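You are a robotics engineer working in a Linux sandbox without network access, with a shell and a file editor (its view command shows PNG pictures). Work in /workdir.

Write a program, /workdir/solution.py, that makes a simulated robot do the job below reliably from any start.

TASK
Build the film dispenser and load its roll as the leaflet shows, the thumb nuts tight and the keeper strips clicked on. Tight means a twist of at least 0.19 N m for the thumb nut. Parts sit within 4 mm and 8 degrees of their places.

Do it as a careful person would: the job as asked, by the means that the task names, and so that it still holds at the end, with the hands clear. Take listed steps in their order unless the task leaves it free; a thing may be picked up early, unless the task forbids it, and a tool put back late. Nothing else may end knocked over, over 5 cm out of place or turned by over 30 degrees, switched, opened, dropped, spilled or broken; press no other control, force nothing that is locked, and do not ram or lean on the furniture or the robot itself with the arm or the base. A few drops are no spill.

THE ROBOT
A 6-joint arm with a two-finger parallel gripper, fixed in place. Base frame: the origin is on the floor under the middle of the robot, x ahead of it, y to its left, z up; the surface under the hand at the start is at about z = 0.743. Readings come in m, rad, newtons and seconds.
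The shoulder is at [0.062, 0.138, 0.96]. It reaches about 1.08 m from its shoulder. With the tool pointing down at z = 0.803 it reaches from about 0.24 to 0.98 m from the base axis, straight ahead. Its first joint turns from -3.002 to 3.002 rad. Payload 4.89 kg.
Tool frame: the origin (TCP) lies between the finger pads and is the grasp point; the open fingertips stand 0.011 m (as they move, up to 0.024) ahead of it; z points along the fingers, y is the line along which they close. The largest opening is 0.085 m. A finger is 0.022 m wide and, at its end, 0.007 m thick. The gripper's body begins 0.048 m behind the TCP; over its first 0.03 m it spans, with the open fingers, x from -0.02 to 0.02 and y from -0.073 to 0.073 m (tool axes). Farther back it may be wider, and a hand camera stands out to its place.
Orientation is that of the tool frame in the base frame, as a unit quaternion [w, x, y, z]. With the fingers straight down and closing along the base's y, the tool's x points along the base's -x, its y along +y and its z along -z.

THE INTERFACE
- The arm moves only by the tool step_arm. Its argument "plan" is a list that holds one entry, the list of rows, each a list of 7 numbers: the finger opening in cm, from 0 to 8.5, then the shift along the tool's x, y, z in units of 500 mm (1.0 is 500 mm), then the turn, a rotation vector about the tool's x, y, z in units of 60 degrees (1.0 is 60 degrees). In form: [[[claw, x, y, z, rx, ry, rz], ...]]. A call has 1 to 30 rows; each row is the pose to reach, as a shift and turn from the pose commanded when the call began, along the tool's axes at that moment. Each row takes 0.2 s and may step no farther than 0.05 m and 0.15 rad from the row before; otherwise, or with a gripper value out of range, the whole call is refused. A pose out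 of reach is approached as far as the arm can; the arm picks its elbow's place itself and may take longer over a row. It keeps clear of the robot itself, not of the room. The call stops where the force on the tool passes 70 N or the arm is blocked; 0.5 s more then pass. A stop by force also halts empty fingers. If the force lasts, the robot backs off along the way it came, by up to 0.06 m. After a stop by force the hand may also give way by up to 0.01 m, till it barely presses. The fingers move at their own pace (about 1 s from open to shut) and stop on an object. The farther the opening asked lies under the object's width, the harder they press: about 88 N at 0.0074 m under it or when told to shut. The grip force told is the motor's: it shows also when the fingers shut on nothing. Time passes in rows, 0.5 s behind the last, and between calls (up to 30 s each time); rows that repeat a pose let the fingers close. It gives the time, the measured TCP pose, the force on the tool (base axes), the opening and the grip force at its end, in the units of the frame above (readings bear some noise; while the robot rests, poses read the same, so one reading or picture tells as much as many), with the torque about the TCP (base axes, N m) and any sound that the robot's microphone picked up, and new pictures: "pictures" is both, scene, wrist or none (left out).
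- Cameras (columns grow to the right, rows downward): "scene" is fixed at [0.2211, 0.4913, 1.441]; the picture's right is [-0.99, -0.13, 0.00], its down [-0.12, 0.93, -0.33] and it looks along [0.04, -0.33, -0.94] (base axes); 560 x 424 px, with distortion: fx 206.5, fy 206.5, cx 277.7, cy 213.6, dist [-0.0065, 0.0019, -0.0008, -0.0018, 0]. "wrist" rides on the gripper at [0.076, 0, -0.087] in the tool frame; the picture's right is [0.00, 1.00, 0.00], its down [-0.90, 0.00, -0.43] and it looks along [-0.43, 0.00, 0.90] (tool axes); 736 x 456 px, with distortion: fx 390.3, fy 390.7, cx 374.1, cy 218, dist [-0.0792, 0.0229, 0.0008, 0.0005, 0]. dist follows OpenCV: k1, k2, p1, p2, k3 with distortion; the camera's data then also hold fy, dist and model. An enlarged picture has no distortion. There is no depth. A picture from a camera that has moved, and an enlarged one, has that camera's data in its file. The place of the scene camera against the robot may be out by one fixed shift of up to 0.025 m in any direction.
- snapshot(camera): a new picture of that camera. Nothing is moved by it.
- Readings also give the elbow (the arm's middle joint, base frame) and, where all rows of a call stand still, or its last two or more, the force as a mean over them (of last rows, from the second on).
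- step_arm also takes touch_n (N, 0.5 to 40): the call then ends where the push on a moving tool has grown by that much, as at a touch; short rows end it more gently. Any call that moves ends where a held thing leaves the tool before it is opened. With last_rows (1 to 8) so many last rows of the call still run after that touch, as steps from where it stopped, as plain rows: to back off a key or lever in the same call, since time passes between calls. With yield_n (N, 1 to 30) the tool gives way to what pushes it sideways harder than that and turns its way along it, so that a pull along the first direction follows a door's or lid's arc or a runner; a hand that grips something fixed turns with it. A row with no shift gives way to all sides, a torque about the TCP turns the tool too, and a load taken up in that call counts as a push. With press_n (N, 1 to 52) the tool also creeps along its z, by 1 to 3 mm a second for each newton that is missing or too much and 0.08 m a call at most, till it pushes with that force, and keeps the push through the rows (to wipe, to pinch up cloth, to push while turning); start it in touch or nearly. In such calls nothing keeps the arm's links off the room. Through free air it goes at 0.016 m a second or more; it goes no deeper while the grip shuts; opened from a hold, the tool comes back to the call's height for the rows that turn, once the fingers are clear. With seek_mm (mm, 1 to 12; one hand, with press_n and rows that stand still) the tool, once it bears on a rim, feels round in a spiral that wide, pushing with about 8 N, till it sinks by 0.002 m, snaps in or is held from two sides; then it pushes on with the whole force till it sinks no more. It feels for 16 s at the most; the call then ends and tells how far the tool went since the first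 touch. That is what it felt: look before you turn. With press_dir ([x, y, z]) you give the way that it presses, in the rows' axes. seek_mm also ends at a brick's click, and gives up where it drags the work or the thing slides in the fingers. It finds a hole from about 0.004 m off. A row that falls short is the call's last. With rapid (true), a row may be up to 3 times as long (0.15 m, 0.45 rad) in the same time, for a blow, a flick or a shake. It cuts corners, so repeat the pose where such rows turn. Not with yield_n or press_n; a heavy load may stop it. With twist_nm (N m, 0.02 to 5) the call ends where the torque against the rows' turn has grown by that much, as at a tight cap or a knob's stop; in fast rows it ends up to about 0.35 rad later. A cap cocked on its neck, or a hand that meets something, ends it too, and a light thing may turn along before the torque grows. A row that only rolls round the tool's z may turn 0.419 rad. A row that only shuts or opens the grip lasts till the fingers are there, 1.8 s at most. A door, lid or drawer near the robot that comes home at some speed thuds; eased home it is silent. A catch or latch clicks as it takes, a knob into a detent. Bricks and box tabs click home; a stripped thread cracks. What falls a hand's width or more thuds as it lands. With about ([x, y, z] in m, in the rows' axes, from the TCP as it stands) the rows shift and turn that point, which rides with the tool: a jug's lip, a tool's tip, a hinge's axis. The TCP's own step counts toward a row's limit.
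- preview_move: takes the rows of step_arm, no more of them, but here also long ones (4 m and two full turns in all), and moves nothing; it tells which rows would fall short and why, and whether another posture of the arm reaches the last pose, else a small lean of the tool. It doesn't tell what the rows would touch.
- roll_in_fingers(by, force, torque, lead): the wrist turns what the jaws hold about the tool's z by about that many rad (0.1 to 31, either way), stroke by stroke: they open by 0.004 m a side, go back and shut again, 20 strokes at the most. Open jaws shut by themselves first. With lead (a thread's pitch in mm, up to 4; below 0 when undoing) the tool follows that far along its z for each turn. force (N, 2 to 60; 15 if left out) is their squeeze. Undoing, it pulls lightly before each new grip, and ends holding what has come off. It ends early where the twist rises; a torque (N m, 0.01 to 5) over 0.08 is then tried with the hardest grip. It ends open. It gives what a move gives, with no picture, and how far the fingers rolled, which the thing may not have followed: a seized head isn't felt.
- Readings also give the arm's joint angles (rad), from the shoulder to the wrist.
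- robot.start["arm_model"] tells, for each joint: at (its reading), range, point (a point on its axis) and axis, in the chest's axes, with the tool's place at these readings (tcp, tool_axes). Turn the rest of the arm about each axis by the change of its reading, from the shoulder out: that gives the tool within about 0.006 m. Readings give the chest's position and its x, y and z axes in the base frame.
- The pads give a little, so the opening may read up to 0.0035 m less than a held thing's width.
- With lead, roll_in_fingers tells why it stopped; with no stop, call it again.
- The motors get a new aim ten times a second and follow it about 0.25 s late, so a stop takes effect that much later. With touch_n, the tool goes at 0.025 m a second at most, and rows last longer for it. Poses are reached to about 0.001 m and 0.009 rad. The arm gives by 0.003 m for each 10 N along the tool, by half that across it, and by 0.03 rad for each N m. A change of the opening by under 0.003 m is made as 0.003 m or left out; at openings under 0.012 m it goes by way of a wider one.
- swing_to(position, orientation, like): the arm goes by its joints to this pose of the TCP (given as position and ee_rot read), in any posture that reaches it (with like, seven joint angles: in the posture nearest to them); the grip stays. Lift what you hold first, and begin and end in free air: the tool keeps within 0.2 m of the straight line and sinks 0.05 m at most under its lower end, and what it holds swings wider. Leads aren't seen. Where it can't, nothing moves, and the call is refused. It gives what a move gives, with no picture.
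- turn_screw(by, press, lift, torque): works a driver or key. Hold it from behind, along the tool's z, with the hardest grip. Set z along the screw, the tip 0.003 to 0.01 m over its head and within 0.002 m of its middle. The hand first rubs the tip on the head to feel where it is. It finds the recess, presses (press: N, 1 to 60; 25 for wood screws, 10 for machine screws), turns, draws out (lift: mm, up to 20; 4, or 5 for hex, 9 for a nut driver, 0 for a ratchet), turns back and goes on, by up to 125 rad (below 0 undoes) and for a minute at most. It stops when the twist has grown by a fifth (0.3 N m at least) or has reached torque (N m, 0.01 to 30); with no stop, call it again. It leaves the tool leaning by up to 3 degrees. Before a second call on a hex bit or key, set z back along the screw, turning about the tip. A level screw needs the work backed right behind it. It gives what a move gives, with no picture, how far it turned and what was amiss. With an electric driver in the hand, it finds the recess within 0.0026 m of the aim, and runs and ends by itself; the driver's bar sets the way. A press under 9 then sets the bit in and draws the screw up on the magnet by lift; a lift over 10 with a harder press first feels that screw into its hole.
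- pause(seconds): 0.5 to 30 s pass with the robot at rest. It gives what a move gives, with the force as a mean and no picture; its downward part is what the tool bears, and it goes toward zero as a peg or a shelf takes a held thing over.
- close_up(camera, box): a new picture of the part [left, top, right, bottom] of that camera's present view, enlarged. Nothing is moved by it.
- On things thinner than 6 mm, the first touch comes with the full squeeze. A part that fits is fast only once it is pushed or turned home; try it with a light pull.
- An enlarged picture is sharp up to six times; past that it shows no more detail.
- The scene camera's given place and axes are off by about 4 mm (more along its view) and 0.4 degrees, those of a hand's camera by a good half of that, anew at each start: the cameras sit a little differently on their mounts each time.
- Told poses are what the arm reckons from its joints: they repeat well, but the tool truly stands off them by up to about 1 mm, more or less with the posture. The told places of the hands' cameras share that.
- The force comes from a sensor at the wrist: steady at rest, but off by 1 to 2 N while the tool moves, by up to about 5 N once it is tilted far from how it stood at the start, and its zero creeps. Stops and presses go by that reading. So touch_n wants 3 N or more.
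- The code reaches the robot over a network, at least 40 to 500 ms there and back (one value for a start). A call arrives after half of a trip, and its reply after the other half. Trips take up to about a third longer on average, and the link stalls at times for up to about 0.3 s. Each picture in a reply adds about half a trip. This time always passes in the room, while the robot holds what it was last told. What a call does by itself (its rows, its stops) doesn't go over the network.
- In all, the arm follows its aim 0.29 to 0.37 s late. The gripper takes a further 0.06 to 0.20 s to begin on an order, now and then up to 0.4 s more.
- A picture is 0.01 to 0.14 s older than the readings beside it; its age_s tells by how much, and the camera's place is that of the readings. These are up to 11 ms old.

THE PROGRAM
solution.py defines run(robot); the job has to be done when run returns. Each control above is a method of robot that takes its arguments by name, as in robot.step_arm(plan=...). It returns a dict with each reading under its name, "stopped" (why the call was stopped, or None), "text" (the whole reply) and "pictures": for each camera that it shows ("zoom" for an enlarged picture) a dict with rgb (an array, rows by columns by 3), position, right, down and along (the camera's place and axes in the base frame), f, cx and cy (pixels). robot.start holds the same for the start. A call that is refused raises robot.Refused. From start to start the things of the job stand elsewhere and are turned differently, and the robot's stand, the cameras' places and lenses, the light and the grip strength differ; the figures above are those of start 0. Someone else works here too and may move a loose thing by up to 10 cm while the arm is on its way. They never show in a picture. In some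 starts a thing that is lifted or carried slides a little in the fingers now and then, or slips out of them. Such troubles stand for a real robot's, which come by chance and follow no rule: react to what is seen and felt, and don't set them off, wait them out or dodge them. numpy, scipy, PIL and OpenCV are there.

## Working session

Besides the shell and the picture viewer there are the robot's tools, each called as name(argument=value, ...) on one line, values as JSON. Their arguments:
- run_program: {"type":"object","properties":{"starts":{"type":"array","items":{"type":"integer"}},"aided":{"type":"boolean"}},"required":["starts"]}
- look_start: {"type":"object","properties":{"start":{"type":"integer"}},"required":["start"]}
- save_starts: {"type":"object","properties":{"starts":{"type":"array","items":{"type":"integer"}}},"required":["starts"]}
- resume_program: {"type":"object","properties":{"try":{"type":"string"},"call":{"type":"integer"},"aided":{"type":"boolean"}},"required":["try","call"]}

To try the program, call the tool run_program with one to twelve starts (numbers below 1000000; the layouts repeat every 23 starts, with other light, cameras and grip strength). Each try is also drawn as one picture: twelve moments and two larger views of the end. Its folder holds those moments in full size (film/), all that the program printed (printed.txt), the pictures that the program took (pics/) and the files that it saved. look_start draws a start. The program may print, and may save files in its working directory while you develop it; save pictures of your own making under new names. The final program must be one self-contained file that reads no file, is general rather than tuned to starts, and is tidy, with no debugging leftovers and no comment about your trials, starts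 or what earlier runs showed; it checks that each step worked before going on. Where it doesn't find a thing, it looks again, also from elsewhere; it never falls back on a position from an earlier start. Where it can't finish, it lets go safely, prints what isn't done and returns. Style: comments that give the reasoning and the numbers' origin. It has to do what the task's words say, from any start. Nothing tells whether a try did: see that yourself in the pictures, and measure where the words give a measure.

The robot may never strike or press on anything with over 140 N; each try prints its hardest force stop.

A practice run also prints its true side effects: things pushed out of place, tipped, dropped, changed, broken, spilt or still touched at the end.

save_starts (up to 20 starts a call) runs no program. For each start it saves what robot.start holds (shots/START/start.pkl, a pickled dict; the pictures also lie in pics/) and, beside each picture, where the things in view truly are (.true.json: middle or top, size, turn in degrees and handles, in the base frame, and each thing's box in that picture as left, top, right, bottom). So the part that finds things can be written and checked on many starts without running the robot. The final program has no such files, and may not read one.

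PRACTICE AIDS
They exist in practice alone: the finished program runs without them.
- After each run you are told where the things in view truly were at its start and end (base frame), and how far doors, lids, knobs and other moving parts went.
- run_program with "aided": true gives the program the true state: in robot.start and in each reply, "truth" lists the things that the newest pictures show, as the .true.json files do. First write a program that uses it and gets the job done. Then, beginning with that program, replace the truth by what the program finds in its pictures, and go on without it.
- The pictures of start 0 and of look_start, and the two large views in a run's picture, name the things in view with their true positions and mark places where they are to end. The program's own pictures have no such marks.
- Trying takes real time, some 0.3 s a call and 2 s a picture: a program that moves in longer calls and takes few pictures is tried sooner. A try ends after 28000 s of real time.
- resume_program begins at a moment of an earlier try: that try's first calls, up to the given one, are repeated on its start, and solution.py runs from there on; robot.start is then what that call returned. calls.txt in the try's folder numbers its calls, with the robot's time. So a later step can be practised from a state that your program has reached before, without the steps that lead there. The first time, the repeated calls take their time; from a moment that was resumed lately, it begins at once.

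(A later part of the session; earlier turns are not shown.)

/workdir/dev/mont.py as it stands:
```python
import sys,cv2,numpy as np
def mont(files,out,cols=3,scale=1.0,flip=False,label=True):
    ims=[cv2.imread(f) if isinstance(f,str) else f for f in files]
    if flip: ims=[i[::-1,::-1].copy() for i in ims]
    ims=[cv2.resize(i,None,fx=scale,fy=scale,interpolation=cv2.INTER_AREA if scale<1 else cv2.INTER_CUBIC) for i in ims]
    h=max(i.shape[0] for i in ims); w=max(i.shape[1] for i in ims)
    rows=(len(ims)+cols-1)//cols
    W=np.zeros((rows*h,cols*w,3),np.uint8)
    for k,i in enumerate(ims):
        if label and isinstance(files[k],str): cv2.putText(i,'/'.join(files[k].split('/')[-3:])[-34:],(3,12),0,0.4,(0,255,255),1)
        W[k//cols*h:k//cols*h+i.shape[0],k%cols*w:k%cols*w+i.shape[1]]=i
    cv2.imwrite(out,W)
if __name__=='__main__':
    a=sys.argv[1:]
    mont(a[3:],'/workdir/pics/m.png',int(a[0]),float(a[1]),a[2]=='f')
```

run_program(starts=[4,5,6,7,8,9,10,11,12,13], aided=true)

```text
start 4: the program ran to its end; ended at 1265 s after 572 calls; force stops 0; side effects: none; picture: runs/027_start4/film.png
truly, at the start (base frame, m): dispenser base middle [0.633, 0.393, 0.759], turned -49.0 degrees; side cheek middle [0.57, 0.633, 0.766], turned -73.0 degrees; side cheek middle [0.536, 0.813, 0.766], turned 116.0 degrees; cradle roller middle [0.846, 0.149, 0.766], turned -38.0 degrees; guide bar middle [0.783, 0.068, 0.76], turned -38.0 degrees; cradle roller middle [0.882, 0.195, 0.766], turned -38.0 degrees; guide bar middle [0.812, 0.106, 0.76], turned -38.0 degrees; narrow film roll middle [0.99, 0.284, 0.769], turned 24.0 degrees; dish post middle [0.358, 0.587, 0.762], turned 147.0 degrees; cup dish middle [0.411, 0.67, 0.755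], turned -70.0 degrees; thumb nut middle [0.279, 0.73, 0.752], turned -103.0 degrees; thumb nut middle [0.779, 0.484, 0.752], turned -16.0 degrees; thumb nut middle [0.283, 0.614, 0.752], turned 122.0 degrees; thumb nut middle [0.455, 0.862, 0.752], turned 144.0 degrees; keeper strip middle [0.367, 0.462, 0.749], turned -136.0 degrees; keeper strip middle [0.602, 0.169, 0.749], turned -143.0 degrees
truly, at the end (base frame, m): dispenser base middle [0.631, 0.394, 0.759], turned -48.0 degrees; side cheek middle [0.581, 0.511, 0.777], turned 132.0 degrees; side cheek middle [0.742, 0.328, 0.777], turned -48.0 degrees; guide bar middle [0.702, 0.455, 0.786], turned -48.0 degrees; cradle roller middle [0.645, 0.406, 0.78], turned -49.0 degrees; guide bar middle [0.622, 0.384, 0.786], turned -49.0 degrees; narrow film roll middle [0.661, 0.42, 0.807], turned -49.0 degrees; dish post middle [0.576, 0.344, 0.773], turned 130.0 degrees; cup dish middle [0.577, 0.344, 0.799], turned -89.0 degrees; thumb nut middle [0.545, 0.499, 0.768], turned 175.0 degrees; thumb nut middle [0.778, 0.34, 0.768], turned -87.0 degrees; thumb nut middle [0.596, 0.545, 0.768], turned 56.0 degrees; thumb nut middle [0.726, 0.294, 0.768], turned 34.0 degrees; keeper strip middle [0.723, 0.35, 0.802], turned -48.0 degrees; keeper strip middle [0.599, 0.49, 0.802], turned -48.0 degrees; leaflet middle [0.885, 0.59, 0.87], turned -53.0 degrees
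The dispenser is built and loaded.
calls 572 clock 1264.3 wall 1028 cpu 55

start 5: the program ran to its end; ended at 939 s after 502 calls; force stops 0; side effects: none; picture: runs/027_start5/film.png
truly, at the start (base frame, m): dispenser base middle [0.704, 0.384, 0.748], turned -35.0 degrees; side cheek middle [0.519, 0.621, 0.755], turned 133.0 degrees; side cheek middle [0.655, 0.78, 0.755], turned 104.0 degrees; cradle roller middle [0.964, 0.192, 0.753], turned -37.0 degrees; guide bar middle [0.891, 0.024, 0.738], turned 124.0 degrees; cradle roller middle [0.996, 0.235, 0.753], turned -37.0 degrees; guide bar middle [0.935, 0.153, 0.747], turned -37.0 degrees; narrow film roll middle [1.048, 0.36, 0.758], turned -119.0 degrees; dish post middle [0.345, 0.533, 0.751], turned -139.0 degrees; cup dish middle [0.391, 0.467, 0.743], turned 46.0 degrees; thumb nut middle [0.309, 0.707, 0.74], turned -73.0 degrees; thumb nut middle [0.313, 0.613, 0.74], turned -116.0 degrees; thumb nut middle [0.43, 0.386, 0.74], turned 175.0 degrees; thumb nut middle [0.39, 0.568, 0.74], turned 45.0 degrees; keeper strip middle [0.575, 0.561, 0.738], turned 147.0 degrees; keeper strip middle [0.622, 0.249, 0.738], turned 53.0 degrees
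truly, at the end (base frame, m): dispenser base middle [0.703, 0.384, 0.748], turned -34.0 degrees; side cheek middle [0.623, 0.488, 0.766], turned 146.0 degrees; side cheek middle [0.831, 0.347, 0.766], turned -34.0 degrees; cradle roller middle [0.739, 0.435, 0.769], turned -34.0 degrees; guide bar middle [0.891, 0.024, 0.738], turned 124.0 degrees; cradle roller middle [0.714, 0.399, 0.769], turned -34.0 degrees; guide bar middle [0.935, 0.153, 0.747], turned -37.0 degrees; narrow film roll middle [1.048, 0.36, 0.758], turned -119.0 degrees; dish post middle [0.345, 0.533, 0.751], turned -139.0 degrees; cup dish middle [0.391, 0.467, 0.743], turned 46.0 degrees; thumb nut middle [0.63, 0.527, 0.757], turned -157.0 degrees; thumb nut middle [0.823, 0.308, 0.757], turned 124.0 degrees; thumb nut middle [0.59, 0.468, 0.757], turned 105.0 degrees; thumb nut middle [0.863, 0.367, 0.757], turned -47.0 degrees; keeper strip middle [0.575, 0.561, 0.738], turned 147.0 degrees; keeper strip middle [0.622, 0.249, 0.738], turned 53.0 degrees
right cheek: the cheek has been moved
right cheek: the cheek is not where it was
front roller: the roller slipped out of the fingers
rear bar: what looked like a bar is none
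rear bar: what looked like a bar is none
rear bar: what looked like a bar is none
rear bar: no bar was found
rear bar: what looked like a bar is none
rear bar: what looked like a bar is none
rear bar: what looked like a bar is none
rear bar: what looked like a bar is none
rear bar: giving up
Not done: rear bar, front bar, left keeper, right keeper, film roll, post, dish
calls 502 clock 939.2 wall 791 cpu 81

start 6: the program ran to its end; ended at 483 s after 265 calls; force stops 0; side effects: none; picture: runs/027_start6/film.png
truly, at the start (base frame, m): dispenser base middle [0.585, 0.418, 0.75], turned -45.0 degrees; side cheek middle [0.285, 0.558, 0.757], turned 127.0 degrees; side cheek middle [0.514, 0.757, 0.757], turned -65.0 degrees; cradle roller middle [0.817, 0.17, 0.755], turned -27.0 degrees; guide bar middle [0.764, 0.048, 0.74], turned 158.0 degrees; cradle roller middle [0.843, 0.22, 0.755], turned -27.0 degrees; guide bar middle [0.793, 0.123, 0.749], turned -27.0 degrees; narrow film roll middle [1.009, 0.361, 0.757], turned -8.0 degrees; dish post middle [0.447, 0.581, 0.753], turned -170.0 degrees; cup dish middle [0.292, 0.75, 0.746], turned 74.0 degrees; thumb nut middle [0.574, 0.657, 0.742], turned -105.0 degrees; thumb nut middle [0.236, 0.633, 0.742], turned 176.0 degrees; thumb nut middle [0.621, 0.608, 0.742], turned -171.0 degrees; thumb nut middle [0.136, 0.672, 0.742], turned -152.0 degrees; keeper strip middle [0.358, 0.39, 0.74], turned 53.0 degrees; keeper strip middle [0.486, 0.276, 0.74], turned -117.0 degrees
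truly, at the end (base frame, m): dispenser base middle [0.585, 0.418, 0.75], turned -45.0 degrees; side cheek middle [0.523, 0.537, 0.769], turned 135.0 degrees; side cheek middle [0.653, 0.471, 0.769], turned -52.0 degrees; cradle roller middle [0.817, 0.17, 0.755], turned -27.0 degrees; guide bar middle [0.764, 0.048, 0.74], turned 158.0 degrees; cradle roller middle [0.843, 0.22, 0.755], turned -27.0 degrees; guide bar middle [0.793, 0.123, 0.749], turned -27.0 degrees; narrow film roll middle [1.009, 0.361, 0.757], turned -8.0 degrees; dish post middle [0.447, 0.581, 0.753], turned -170.0 degrees; cup dish middle [0.292, 0.75, 0.746], turned 74.0 degrees; thumb nut middle [0.574, 0.657, 0.742], turned -105.0 degrees; thumb nut middle [0.236, 0.633, 0.742], turned 176.0 degrees; thumb nut middle [0.621, 0.608, 0.742], turned -171.0 degrees; thumb nut middle [0.136, 0.672, 0.742], turned -152.0 degrees; keeper strip middle [0.358, 0.39, 0.74], turned 53.0 degrees; keeper strip middle [0.486, 0.276, 0.74], turned -117.0 degrees
right cheek: the cheek slipped out of the fingers
right cheek: no cheek was found
right cheek: no cheek was found
right cheek: no cheek was found
right cheek: no cheek was found
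right cheek: no cheek was found
right cheek: no cheek was found
right cheek: no cheek was found
right cheek: giving up
Not done: right cheek, rear left nut, front left nut, rear right nut, front right nut, rear roller, front roller, rear bar, front bar, left keeper, right keeper, film roll, post, dish
calls 265 clock 482.2 wall 455 cpu 113

start 7: the program ran to its end; ended at 1140 s after 583 calls; force stops 0; side effects: none; picture: runs/027_start7/film.png
truly, at the start (base frame, m): dispenser base middle [0.72, 0.344, 0.758], turned -51.0 degrees; side cheek middle [0.563, 0.563, 0.765], turned -171.0 degrees; side cheek middle [0.461, 0.658, 0.765], turned -63.0 degrees; cradle roller middle [0.938, 0.067, 0.764], turned -34.0 degrees; guide bar middle [0.796, -0.037, 0.749], turned 120.0 degrees; cradle roller middle [0.968, 0.113, 0.764], turned -34.0 degrees; guide bar middle [0.909, 0.024, 0.759], turned -34.0 degrees; narrow film roll middle [1.062, 0.234, 0.767], turned 41.0 degrees; dish post middle [0.631, 0.678, 0.761], turned 146.0 degrees; cup dish middle [0.443, 0.41, 0.755], turned -103.0 degrees; thumb nut middle [0.516, 0.364, 0.752], turned 99.0 degrees; thumb nut middle [0.331, 0.514, 0.752], turned 172.0 degrees; thumb nut middle [0.542, 0.443, 0.752], turned -163.0 degrees; thumb nut middle [0.393, 0.569, 0.752], turned 129.0 degrees; keeper strip middle [0.565, 0.26, 0.749], turned 13.0 degrees; keeper strip middle [0.685, 0.118, 0.749], turned 19.0 degrees
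truly, at the end (base frame, m): dispenser base middle [0.719, 0.344, 0.758], turned -51.0 degrees; side cheek middle [0.676, 0.454, 0.775], turned 129.0 degrees; side cheek middle [0.819, 0.279, 0.775], turned -51.0 degrees; guide bar middle [0.787, 0.397, 0.784], turned 129.0 degrees; cradle roller middle [0.732, 0.353, 0.778], turned -51.0 degrees; guide bar middle [0.709, 0.336, 0.784], turned -51.0 degrees; narrow film roll middle [0.747, 0.367, 0.803], turned -51.0 degrees; dish post middle [0.665, 0.3, 0.772], turned 109.0 degrees; cup dish middle [0.666, 0.3, 0.795], turned -124.0 degrees; thumb nut middle [0.852, 0.288, 0.767], turned -151.0 degrees; thumb nut middle [0.642, 0.445, 0.767], turned -84.0 degrees; thumb nut middle [0.802, 0.248, 0.767], turned -65.0 degrees; thumb nut middle [0.692, 0.486, 0.767], turned -122.0 degrees; keeper strip middle [0.802, 0.3, 0.798], turned -51.0 degrees; keeper strip middle [0.692, 0.434, 0.798], turned 129.0 degrees; leaflet middle [0.942, 0.54, 0.879], turned -54.0 degrees
rear left nut: the nut has been moved
rear left nut: the nut is not where it was
The dispenser is built and loaded.
calls 583 clock 1139.0 wall 914 cpu 61

start 8: the program ran to its end; ended at 1022 s after 564 calls; force stops 0; side effects: none; picture: runs/027_start8/film.png
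truly, at the start (base frame, m): dispenser base middle [0.634, 0.362, 0.759], turned -47.0 degrees; side cheek middle [0.414, 0.622, 0.766], turned 40.0 degrees; side cheek middle [0.424, 0.751, 0.766], turned 41.0 degrees; cradle roller middle [0.86, 0.129, 0.764], turned -41.0 degrees; guide bar middle [0.802, -0.005, 0.749], turned -17.0 degrees; cradle roller middle [0.896, 0.171, 0.764], turned -41.0 degrees; guide bar middle [0.827, 0.09, 0.759], turned -41.0 degrees; narrow film roll middle [1.016, 0.316, 0.765], turned 116.0 degrees; dish post middle [0.317, 0.573, 0.762], turned 93.0 degrees; cup dish middle [0.314, 0.416, 0.755], turned 161.0 degrees; thumb nut middle [0.543, 0.693, 0.752], turned 32.0 degrees; thumb nut middle [0.209, 0.601, 0.752], turned 54.0 degrees; thumb nut middle [0.232, 0.642, 0.752], turned -37.0 degrees; thumb nut middle [0.483, 0.526, 0.752], turned -139.0 degrees; keeper strip middle [0.436, 0.32, 0.749], turned 32.0 degrees; keeper strip middle [0.562, 0.2, 0.749], turned 30.0 degrees
truly, at the end (base frame, m): dispenser base middle [0.633, 0.361, 0.759], turned -46.0 degrees; side cheek middle [0.745, 0.301, 0.777], turned -46.0 degrees; side cheek middle [0.578, 0.476, 0.777], turned 133.0 degrees; cradle roller middle [0.677, 0.404, 0.78], turned -46.0 degrees; guide bar middle [0.701, 0.426, 0.786], turned -46.0 degrees; cradle roller middle [0.645, 0.374, 0.78], turned -46.0 degrees; guide bar middle [0.623, 0.352, 0.786], turned -46.0 degrees; narrow film roll middle [0.662, 0.388, 0.807], turned -46.0 degrees; dish post middle [0.579, 0.311, 0.773], turned 46.0 degrees; cup dish middle [0.579, 0.311, 0.798], turned 129.0 degrees; thumb nut middle [0.593, 0.511, 0.768], turned -17.0 degrees; thumb nut middle [0.781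, 0.313, 0.768], turned -48.0 degrees; thumb nut middle [0.543, 0.464, 0.768], turned -110.0 degrees; thumb nut middle [0.731, 0.266, 0.768], turned 144.0 degrees; keeper strip middle [0.726, 0.322, 0.802], turned 134.0 degrees; keeper strip middle [0.597, 0.456, 0.802], turned 134.0 degrees
The dispenser is built and loaded.
calls 564 clock 1021.7 wall 853 cpu 51

start 9: the program ran to its end; ended at 985 s after 539 calls; force stops 0; side effects: none; picture: runs/027_start9/film.png
truly, at the start (base frame, m): dispenser base middle [0.666, 0.344, 0.753], turned 123.0 degrees; side cheek middle [0.552, 0.547, 0.76], turned 141.0 degrees; side cheek middle [0.396, 0.687, 0.76], turned -47.0 degrees; cradle roller middle [0.808, 0.105, 0.759], turned -50.0 degrees; guide bar middle [0.612, 0.124, 0.744], turned -54.0 degrees; cradle roller middle [0.852, 0.143, 0.759], turned -50.0 degrees; guide bar middle [0.798, -0.067, 0.744], turned -155.0 degrees; narrow film roll middle [1.006, 0.306, 0.759], turned -174.0 degrees; dish post middle [0.302, 0.509, 0.756], turned 38.0 degrees; cup dish middle [0.345, 0.444, 0.749], turned 162.0 degrees; thumb nut middle [0.264, 0.677, 0.747], turned -25.0 degrees; thumb nut middle [0.432, 0.807, 0.747], turned -67.0 degrees; thumb nut middle [0.437, 0.483, 0.747], turned -89.0 degrees; thumb nut middle [0.296, 0.572, 0.747], turned -66.0 degrees; keeper strip middle [0.483, 0.312, 0.744], turned 38.0 degrees; keeper strip middle [0.615, 0.151, 0.744], turned 35.0 degrees
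truly, at the end (base frame, m): dispenser base middle [0.663, 0.342, 0.753], turned 123.0 degrees; side cheek middle [0.569, 0.417, 0.77], turned 123.0 degrees; side cheek middle [0.694, 0.225, 0.77], turned -57.0 degrees; cradle roller middle [0.615, 0.31, 0.773], turned -57.0 degrees; guide bar middle [0.617, 0.128, 0.744], turned -55.0 degrees; cradle roller middle [0.649, 0.331, 0.773], turned 123.0 degrees; guide bar middle [0.589, 0.293, 0.779], turned 123.0 degrees; narrow film roll middle [1.006, 0.306, 0.759], turned -174.0 degrees; dish post middle [0.302, 0.509, 0.756], turned 38.0 degrees; cup dish middle [0.345, 0.444, 0.749], turned 162.0 degrees; thumb nut middle [0.675, 0.195, 0.762], turned 122.0 degrees; thumb nut middle [0.729, 0.231, 0.762], turned 75.0 degrees; thumb nut middle [0.589, 0.448, 0.762], turned 113.0 degrees; thumb nut middle [0.534, 0.412, 0.762], turned 133.0 degrees; keeper strip middle [0.483, 0.312, 0.744], turned 38.0 degrees; keeper strip middle [0.616, 0.152, 0.744], turned 35.0 degrees
front roller: the roller slipped out of the fingers
front bar: the fingers didn't get the bar
front bar: what looked like a bar is none
front bar: the fingers didn't get the bar
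front bar: what looked like a bar is none
front bar: no bar was found
front bar: no bar was found
front bar: no bar was found
front bar: no bar was found
front bar: giving up
Not done: front bar, left keeper, right keeper, film roll, post, dish
calls 539 clock 984.8 wall 858 cpu 92

start 10: the program ran to its end; ended at 1028 s after 572 calls; force stops 0; side effects: none; picture: runs/027_start10/film.png
truly, at the start (base frame, m): dispenser base middle [0.731, 0.51, 0.761], turned 134.0 degrees; side cheek middle [0.579, 0.736, 0.769], turned 138.0 degrees; side cheek middle [0.515, 0.89, 0.769], turned -48.0 degrees; cradle roller middle [0.897, 0.246, 0.766], turned -44.0 degrees; guide bar middle [0.826, 0.173, 0.76], turned -44.0 degrees; cradle roller middle [0.938, 0.288, 0.766], turned -44.0 degrees; guide bar middle [0.8, 0.117, 0.751], turned 138.0 degrees; narrow film roll middle [1.05, 0.28, 0.776], turned 144.0 degrees; dish post middle [0.579, 0.638, 0.764], turned -70.0 degrees; cup dish middle [0.408, 0.573, 0.757], turned 164.0 degrees; thumb nut middle [0.352, 0.761, 0.753], turned 148.0 degrees; thumb nut middle [0.364, 0.684, 0.753], turned 29.0 degrees; thumb nut middle [0.276, 0.667, 0.753], turned -27.0 degrees; thumb nut middle [0.457, 0.436, 0.753], turned 1.0 degrees; keeper strip middle [0.518, 0.457, 0.751], turned 43.0 degrees; keeper strip middle [0.595, 0.332, 0.751], turned 164.0 degrees
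truly, at the end (base frame, m): dispenser base middle [0.73, 0.509, 0.761], turned 134.0 degrees; side cheek middle [0.61, 0.574, 0.78], turned 133.0 degrees; side cheek middle [0.789, 0.386, 0.78], turned -46.0 degrees; cradle roller middle [0.683, 0.464, 0.784], turned -46.0 degrees; guide bar middle [0.659, 0.441, 0.79], turned -46.0 degrees; cradle roller middle [0.717, 0.496, 0.783], turned -46.0 degrees; guide bar middle [0.741, 0.52, 0.79], turned 134.0 degrees; narrow film roll middle [0.7, 0.48, 0.812], turned -46.0 degrees; dish post middle [0.787, 0.563, 0.776], turned -177.0 degrees; cup dish middle [0.788, 0.564, 0.803], turned 179.0 degrees; thumb nut middle [0.773, 0.349, 0.771], turned -16.0 degrees; thumb nut middle [0.573, 0.56, 0.771], turned -89.0 degrees; thumb nut middle [0.826, 0.4, 0.771], turned 168.0 degrees; thumb nut middle [0.626, 0.611, 0.771], turned -108.0 degrees; keeper strip middle [0.631, 0.552, 0.807], turned 134.0 degrees; keeper strip middle [0.768, 0.408, 0.807], turned 134.0 degrees
left cheek: the cheek has been moved
left cheek: the cheek is not where it was
right cheek: the cheek is not where it was
The dispenser is built and loaded.
calls 572 clock 1028.3 wall 858 cpu 58

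start 11: the program ran to its end; ended at 1076 s after 566 calls; force stops 0; side effects: none; picture: runs/027_start11/film.png
truly, at the start (base frame, m): dispenser base middle [0.698, 0.249, 0.752], turned -39.0 degrees; side cheek middle [0.636, 0.495, 0.759], turned -49.0 degrees; side cheek middle [0.399, 0.666, 0.759], turned 110.0 degrees; cradle roller middle [0.855, -0.001, 0.758], turned -56.0 degrees; guide bar middle [0.775, -0.056, 0.753], turned -56.0 degrees; cradle roller middle [0.901, 0.03, 0.758], turned -56.0 degrees; guide bar middle [0.813, -0.03, 0.753], turned -56.0 degrees; narrow film roll middle [1.022, 0.116, 0.761], turned -114.0 degrees; dish post middle [0.533, 0.59, 0.755], turned -91.0 degrees; cup dish middle [0.34, 0.362, 0.748], turned -7.0 degrees; thumb nut middle [0.499, 0.43, 0.746], turned -103.0 degrees; thumb nut middle [0.455, 0.403, 0.746], turned 129.0 degrees; thumb nut middle [0.544, 0.383, 0.746], turned -143.0 degrees; thumb nut middle [0.312, 0.526, 0.746], turned 110.0 degrees; keeper strip middle [0.454, 0.245, 0.743], turned 41.0 degrees; keeper strip middle [0.552, 0.12, 0.743], turned -121.0 degrees
truly, at the end (base frame, m): dispenser base middle [0.698, 0.25, 0.752], turned -39.0 degrees; side cheek middle [0.634, 0.349, 0.769], turned 142.0 degrees; side cheek middle [0.81, 0.209, 0.769], turned -38.0 degrees; cradle roller middle [0.735, 0.295, 0.772], turned -39.0 degrees; guide bar middle [0.754, 0.317, 0.778], turned -39.0 degrees; cradle roller middle [0.71, 0.263, 0.772], turned -39.0 degrees; guide bar middle [0.691, 0.24, 0.778], turned -39.0 degrees; narrow film roll middle [0.723, 0.278, 0.797], turned 141.0 degrees; dish post middle [0.655, 0.196, 0.765], turned -129.0 degrees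; cup dish middle [0.656, 0.196, 0.789], turned -31.0 degrees; thumb nut middle [0.642, 0.383, 0.761], turned -115.0 degrees; thumb nut middle [0.602, 0.333, 0.761], turned 115.0 degrees; thumb nut middle [0.841, 0.225, 0.761], turned -170.0 degrees; thumb nut middle [0.801, 0.175, 0.761], turned 61.0 degrees; keeper strip middle [0.79, 0.225, 0.792], turned 141.0 degrees; keeper strip middle [0.655, 0.333, 0.792], turned -38.0 degrees
right keeper: the keeper has been moved
right keeper: the keeper is not where it was
The dispenser is built and loaded.
calls 566 clock 1076.2 wall 942 cpu 50

start 12: the program ran to its end; ended at 1014 s after 537 calls; force stops 0; side effects: none; picture: runs/027_start12/film.png
truly, at the start (base frame, m): dispenser base middle [0.683, 0.222, 0.756], turned -49.0 degrees; side cheek middle [0.556, 0.463, 0.762], turned -56.0 degrees; side cheek middle [0.462, 0.56, 0.762], turned -66.0 degrees; cradle roller middle [0.888, 0.029, 0.761], turned -50.0 degrees; guide bar middle [0.715, -0.011, 0.747], turned 136.0 degrees; cradle roller middle [0.932, 0.066, 0.761], turned -50.0 degrees; guide bar middle [0.848, -0.005, 0.756], turned -50.0 degrees; narrow film roll middle [0.972, 0.224, 0.762], turned 28.0 degrees; dish post middle [0.398, 0.676, 0.759], turned 137.0 degrees; cup dish middle [0.257, 0.513, 0.752], turned 113.0 degrees; thumb nut middle [0.354, 0.314, 0.749], turned -160.0 degrees; thumb nut middle [0.425, 0.44, 0.749], turned 156.0 degrees; thumb nut middle [0.468, 0.321, 0.749], turned -49.0 degrees; thumb nut middle [0.313, 0.343, 0.749], turned 20.0 degrees; keeper strip middle [0.472, 0.21, 0.747], turned -129.0 degrees; keeper strip middle [0.626, 0.039, 0.747], turned 14.0 degrees
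truly, at the end (base frame, m): dispenser base middle [0.686, 0.22, 0.756], turned -50.0 degrees; side cheek middle [0.643, 0.329, 0.772], turned 130.0 degrees; side cheek middle [0.786, 0.157, 0.772], turned -50.0 degrees; cradle roller middle [0.729, 0.255, 0.775], turned -50.0 degrees; guide bar middle [0.753, 0.274, 0.781], turned 130.0 degrees; cradle roller middle [0.7, 0.23, 0.775], turned -50.0 degrees; guide bar middle [0.848, -0.005, 0.756], turned -50.0 degrees; narrow film roll middle [0.972, 0.224, 0.762], turned 28.0 degrees; dish post middle [0.398, 0.676, 0.759], turned 137.0 degrees; cup dish middle [0.257, 0.513, 0.752], turned 113.0 degrees; thumb nut middle [0.658, 0.36, 0.764], turned -26.0 degrees; thumb nut middle [0.818, 0.167, 0.764], turned -97.0 degrees; thumb nut middle [0.769, 0.126, 0.764], turned 59.0 degrees; thumb nut middle [0.609, 0.32, 0.764], turned 145.0 degrees; keeper strip middle [0.472, 0.21, 0.747], turned -129.0 degrees; keeper strip middle [0.626, 0.039, 0.747], turned 14.0 degrees
front bar: what looked like a bar is none
front bar: what looked like a bar is none
front bar: what looked like a bar is none
front bar: what looked like a bar is none
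front bar: what looked like a bar is none
front bar: what looked like a bar is none
front bar: what looked like a bar is none
front bar: what looked like a bar is none
front bar: giving up
Not done: front bar, left keeper, right keeper, film roll, post, dish
calls 537 clock 1013.7 wall 855 cpu 62

start 13: the program ran to its end; ended at 1139 s after 639 calls; force stops 0; side effects: none; picture: runs/027_start13/film.png
truly, at the start (base frame, m): dispenser base middle [0.61, -0.298, 0.761], turned -128.0 degrees; side cheek middle [0.786, -0.144, 0.768], turned -129.0 degrees; side cheek middle [0.96, -0.1, 0.768], turned 156.0 degrees; cradle roller middle [0.543, -0.74, 0.762], turned 129.0 degrees; guide bar middle [0.384, -0.501, 0.763], turned -139.0 degrees; cradle roller middle [0.282, -0.41, 0.757], turned -120.0 degrees; guide bar middle [0.416, -0.538, 0.763], turned -139.0 degrees; narrow film roll middle [0.657, -0.492, 0.767], turned -123.0 degrees; dish post middle [0.89, 0.022, 0.764], turned 67.0 degrees; cup dish middle [0.7, -0.035, 0.757], turned 5.0 degrees; thumb nut middle [0.765, 0.059, 0.755], turned 52.0 degrees; thumb nut middle [0.961, 0.047, 0.755], turned -33.0 degrees; thumb nut middle [0.885, -0.035, 0.755], turned -89.0 degrees; thumb nut middle [0.832, 0.08, 0.755], turned -173.0 degrees; keeper strip middle [0.566, -0.096, 0.752], turned -43.0 degrees; keeper strip middle [0.456, -0.248, 0.752], turned -39.0 degrees
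truly, at the end (base frame, m): dispenser base middle [0.609, -0.297, 0.761], turned -128.0 degrees; side cheek middle [0.707, -0.232, 0.778], turned 52.0 degrees; side cheek middle [0.569, -0.409, 0.778], turned -128.0 degrees; guide bar middle [0.599, -0.29, 0.786], turned -128.0 degrees; cradle roller middle [0.623, -0.308, 0.781], turned -128.0 degrees; guide bar middle [0.677, -0.351, 0.786], turned -128.0 degrees; narrow film roll middle [0.639, -0.32, 0.806], turned -128.0 degrees; dish post middle [0.555, -0.255, 0.774], turned 43.0 degrees; cup dish middle [0.556, -0.255, 0.798], turned -18.0 degrees; thumb nut middle [0.536, -0.4, 0.769], turned -32.0 degrees; thumb nut middle [0.586, -0.439, 0.769], turned -120.0 degrees; thumb nut middle [0.741, -0.239, 0.769], turned -123.0 degrees; thumb nut middle [0.691, -0.2, 0.769], turned 130.0 degrees; keeper strip middle [0.691, -0.252, 0.801], turned -128.0 degrees; keeper strip middle [0.586, -0.388, 0.801], turned 52.0 degrees; leaflet middle [0.869, -0.503, 0.883], turned -132.0 degrees
The dispenser is built and loaded.
calls 639 clock 1138.8 wall 920 cpu 61
```

```bash
cd /workdir && for s in 5 6 9; do grep -B3 "slipped" runs/027_start$s/log.txt | sed -E 's/ +/ /g' | cut -c1-250 | grep -v " fit "; done; echo; grep -h "fit_closely bar" runs/027_start{5,12,9}/log.txt | sed -E 's/ +/ /g' | cut -c1-150 | sed -n '1,2p;8,10p;17,30p'; grep "grip bar" runs/027_start9/log.txt | tail -4; n=$(grep "fit_closely bar" runs/027_start12/log.txt | tail -1 | sed -E 's/.*pic \[([0-9]+),.*/\1/'); m=$(grep "fit_closely bar" runs/027_start5/log.txt | head -1 | sed -E 's/.*pic \[([0-9]+),.*/\1/'); k=$(grep "fit pick bar" runs/027_start9/log.txt | sed -n 2p | sed -E 's/.*pic \[([0-9]+).*/\1/'); python3 dev/mont.py 3 0.85 n runs/027_start12/o0$n.jpg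 runs/027_start5/o0$m.jpg runs/027_start9/o0$k.jpg
```

```text
[376 746s] step_arm {'touch_n': 6} [971.5 248.8 771.8] F [-0.7 -0.8 0.2] Mz 0.0 w 0.0433 0.0 []
[381 753s] step_arm {} [967. 243.1 801. ] F [-0.4 -0.1 -0.5] Mz -0.01 w 0.0181 0.0 ['stopped in row 2: the held thing left the tool; the commanded pose is now the measured one']
[381 753s] PRINT front roller: the roller slipped out of the fingers
[84 147s] step_arm {'touch_n': 6} [500.1 784.8 785.1] F [-0.3 0. 0.2] Mz 0.0 w 0.0265 0.1 []
[92 160s] step_arm {} [676.6 392.6 865.4] F [-0.4 0.5 0.1] Mz -0.01 w 0.0 67.3 ['stopped in row 10: the held thing left the tool; the commanded pose is now the measured one']
[92 160s] PRINT right cheek: the cheek slipped out of the fingers
[331 667s] step_arm {'touch_n': 6} [838.3 160.9 780.8] F [0.2 0.1 0.4] Mz 0.0 w 0.0409 0.1 []
[337 675s] step_arm {} [839.7 159.7 810.8] F [-0.1 0.5 -0.4] Mz -0.01 w 0.0125 0.1 ['stopped in row 2: the held thing left the tool; the commanded pose is now the measured one']
[337 675s] PRINT front roller: the roller slipped out of the fingers

[409 796s] fit fit_closely bar 0.55/0.61 n 468 [ 1.8 -0.5 -3.4 0. 1.2 -2.3] err [ 1.6 0.9 -0.9] tilt 0 pic [407, 409]
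[425 821s] fit fit_closely bar 0.58/0.64 n 500 [ 2.2 0.8 5.6 0. -8.4 2.9] err [ 0.8 1.4 -0.4] tilt 0 pic [423, 425]
[379 784s] fit fit_closely bar 0.57/0.66 n 446 [-1.1 1.6 -4.4 0. -2.9 -0.3] err [ 0. -0.3 -0.4] tilt 0 pic [377, 379]
[406 822s] fit fit_closely bar 0.60/0.64 n 448 [ 3.9 1.6 4.4 0. -2.3 3.5] err [ 0.6 0.2 -0.2] tilt 0 pic [404, 406]
[422 846s] fit fit_closely bar 0.58/0.63 n 452 [ 1.9 2.2 5.9 0. -2.6 2.6] err [ 0.6 0.4 -0.7] tilt 0 pic [420, 422]
[367 723s] fit fit_closely bar 0.68/0.72 n 452 [-0.2 0.2 0.4 0. -1.4 1. ] err [-0.1 0.5 1.5] tilt 0 pic [365, 367]
[391 758s] fit fit_closely bar 0.60/0.68 n 456 [ -2. -0.4 4.2 0. -37.4 -7.9] err [0.9 1.1 3.4] tilt 45 pic [389, 391]
[405 783s] fit fit_closely bar 0.55/0.65 n 452 [-0.2 -1.9 -0.6 0. 3.7 7.5] err [0.6 0.1 2.8] tilt 45 pic [403, 405]
[423 810s] fit fit_closely bar 0.56/0.66 n 444 [ 0.3 1.4 -4.1 0. -14.6 6.5] err [0.5 0.4 2.7] tilt 45 pic [421, 423]
[440 843s] fit fit_closely bar 0.45/0.60 n 452 [ -0.5 -4.3 0.8 0. 1.6 -22.8] err [1.2 0.5 3.5] tilt 0 pic [438, 440]
[400 774s]  grip bar [612.9 125.1 747.4] r 0.57 cost 7.0 fits 1 lean 14 roll 0.9 open+18 t 3.1
[419 804s]  grip bar [615.7 127.  750.8] r 0.57 cost 1.8 fits 1 lean 28 roll -2.3 open+18 t 0.8
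[423 810s]  grip bar [614.5 126.4 746.7] r 0.57 cost 7.8 fits 1 lean 14 roll 0.9 open+18 t 4.0
[435 832s]  grip bar [614.5 126.4 746.7] r 0.57 cost 8.9 fits 1 lean 14 roll 0.9 open+18 t 5.1
```

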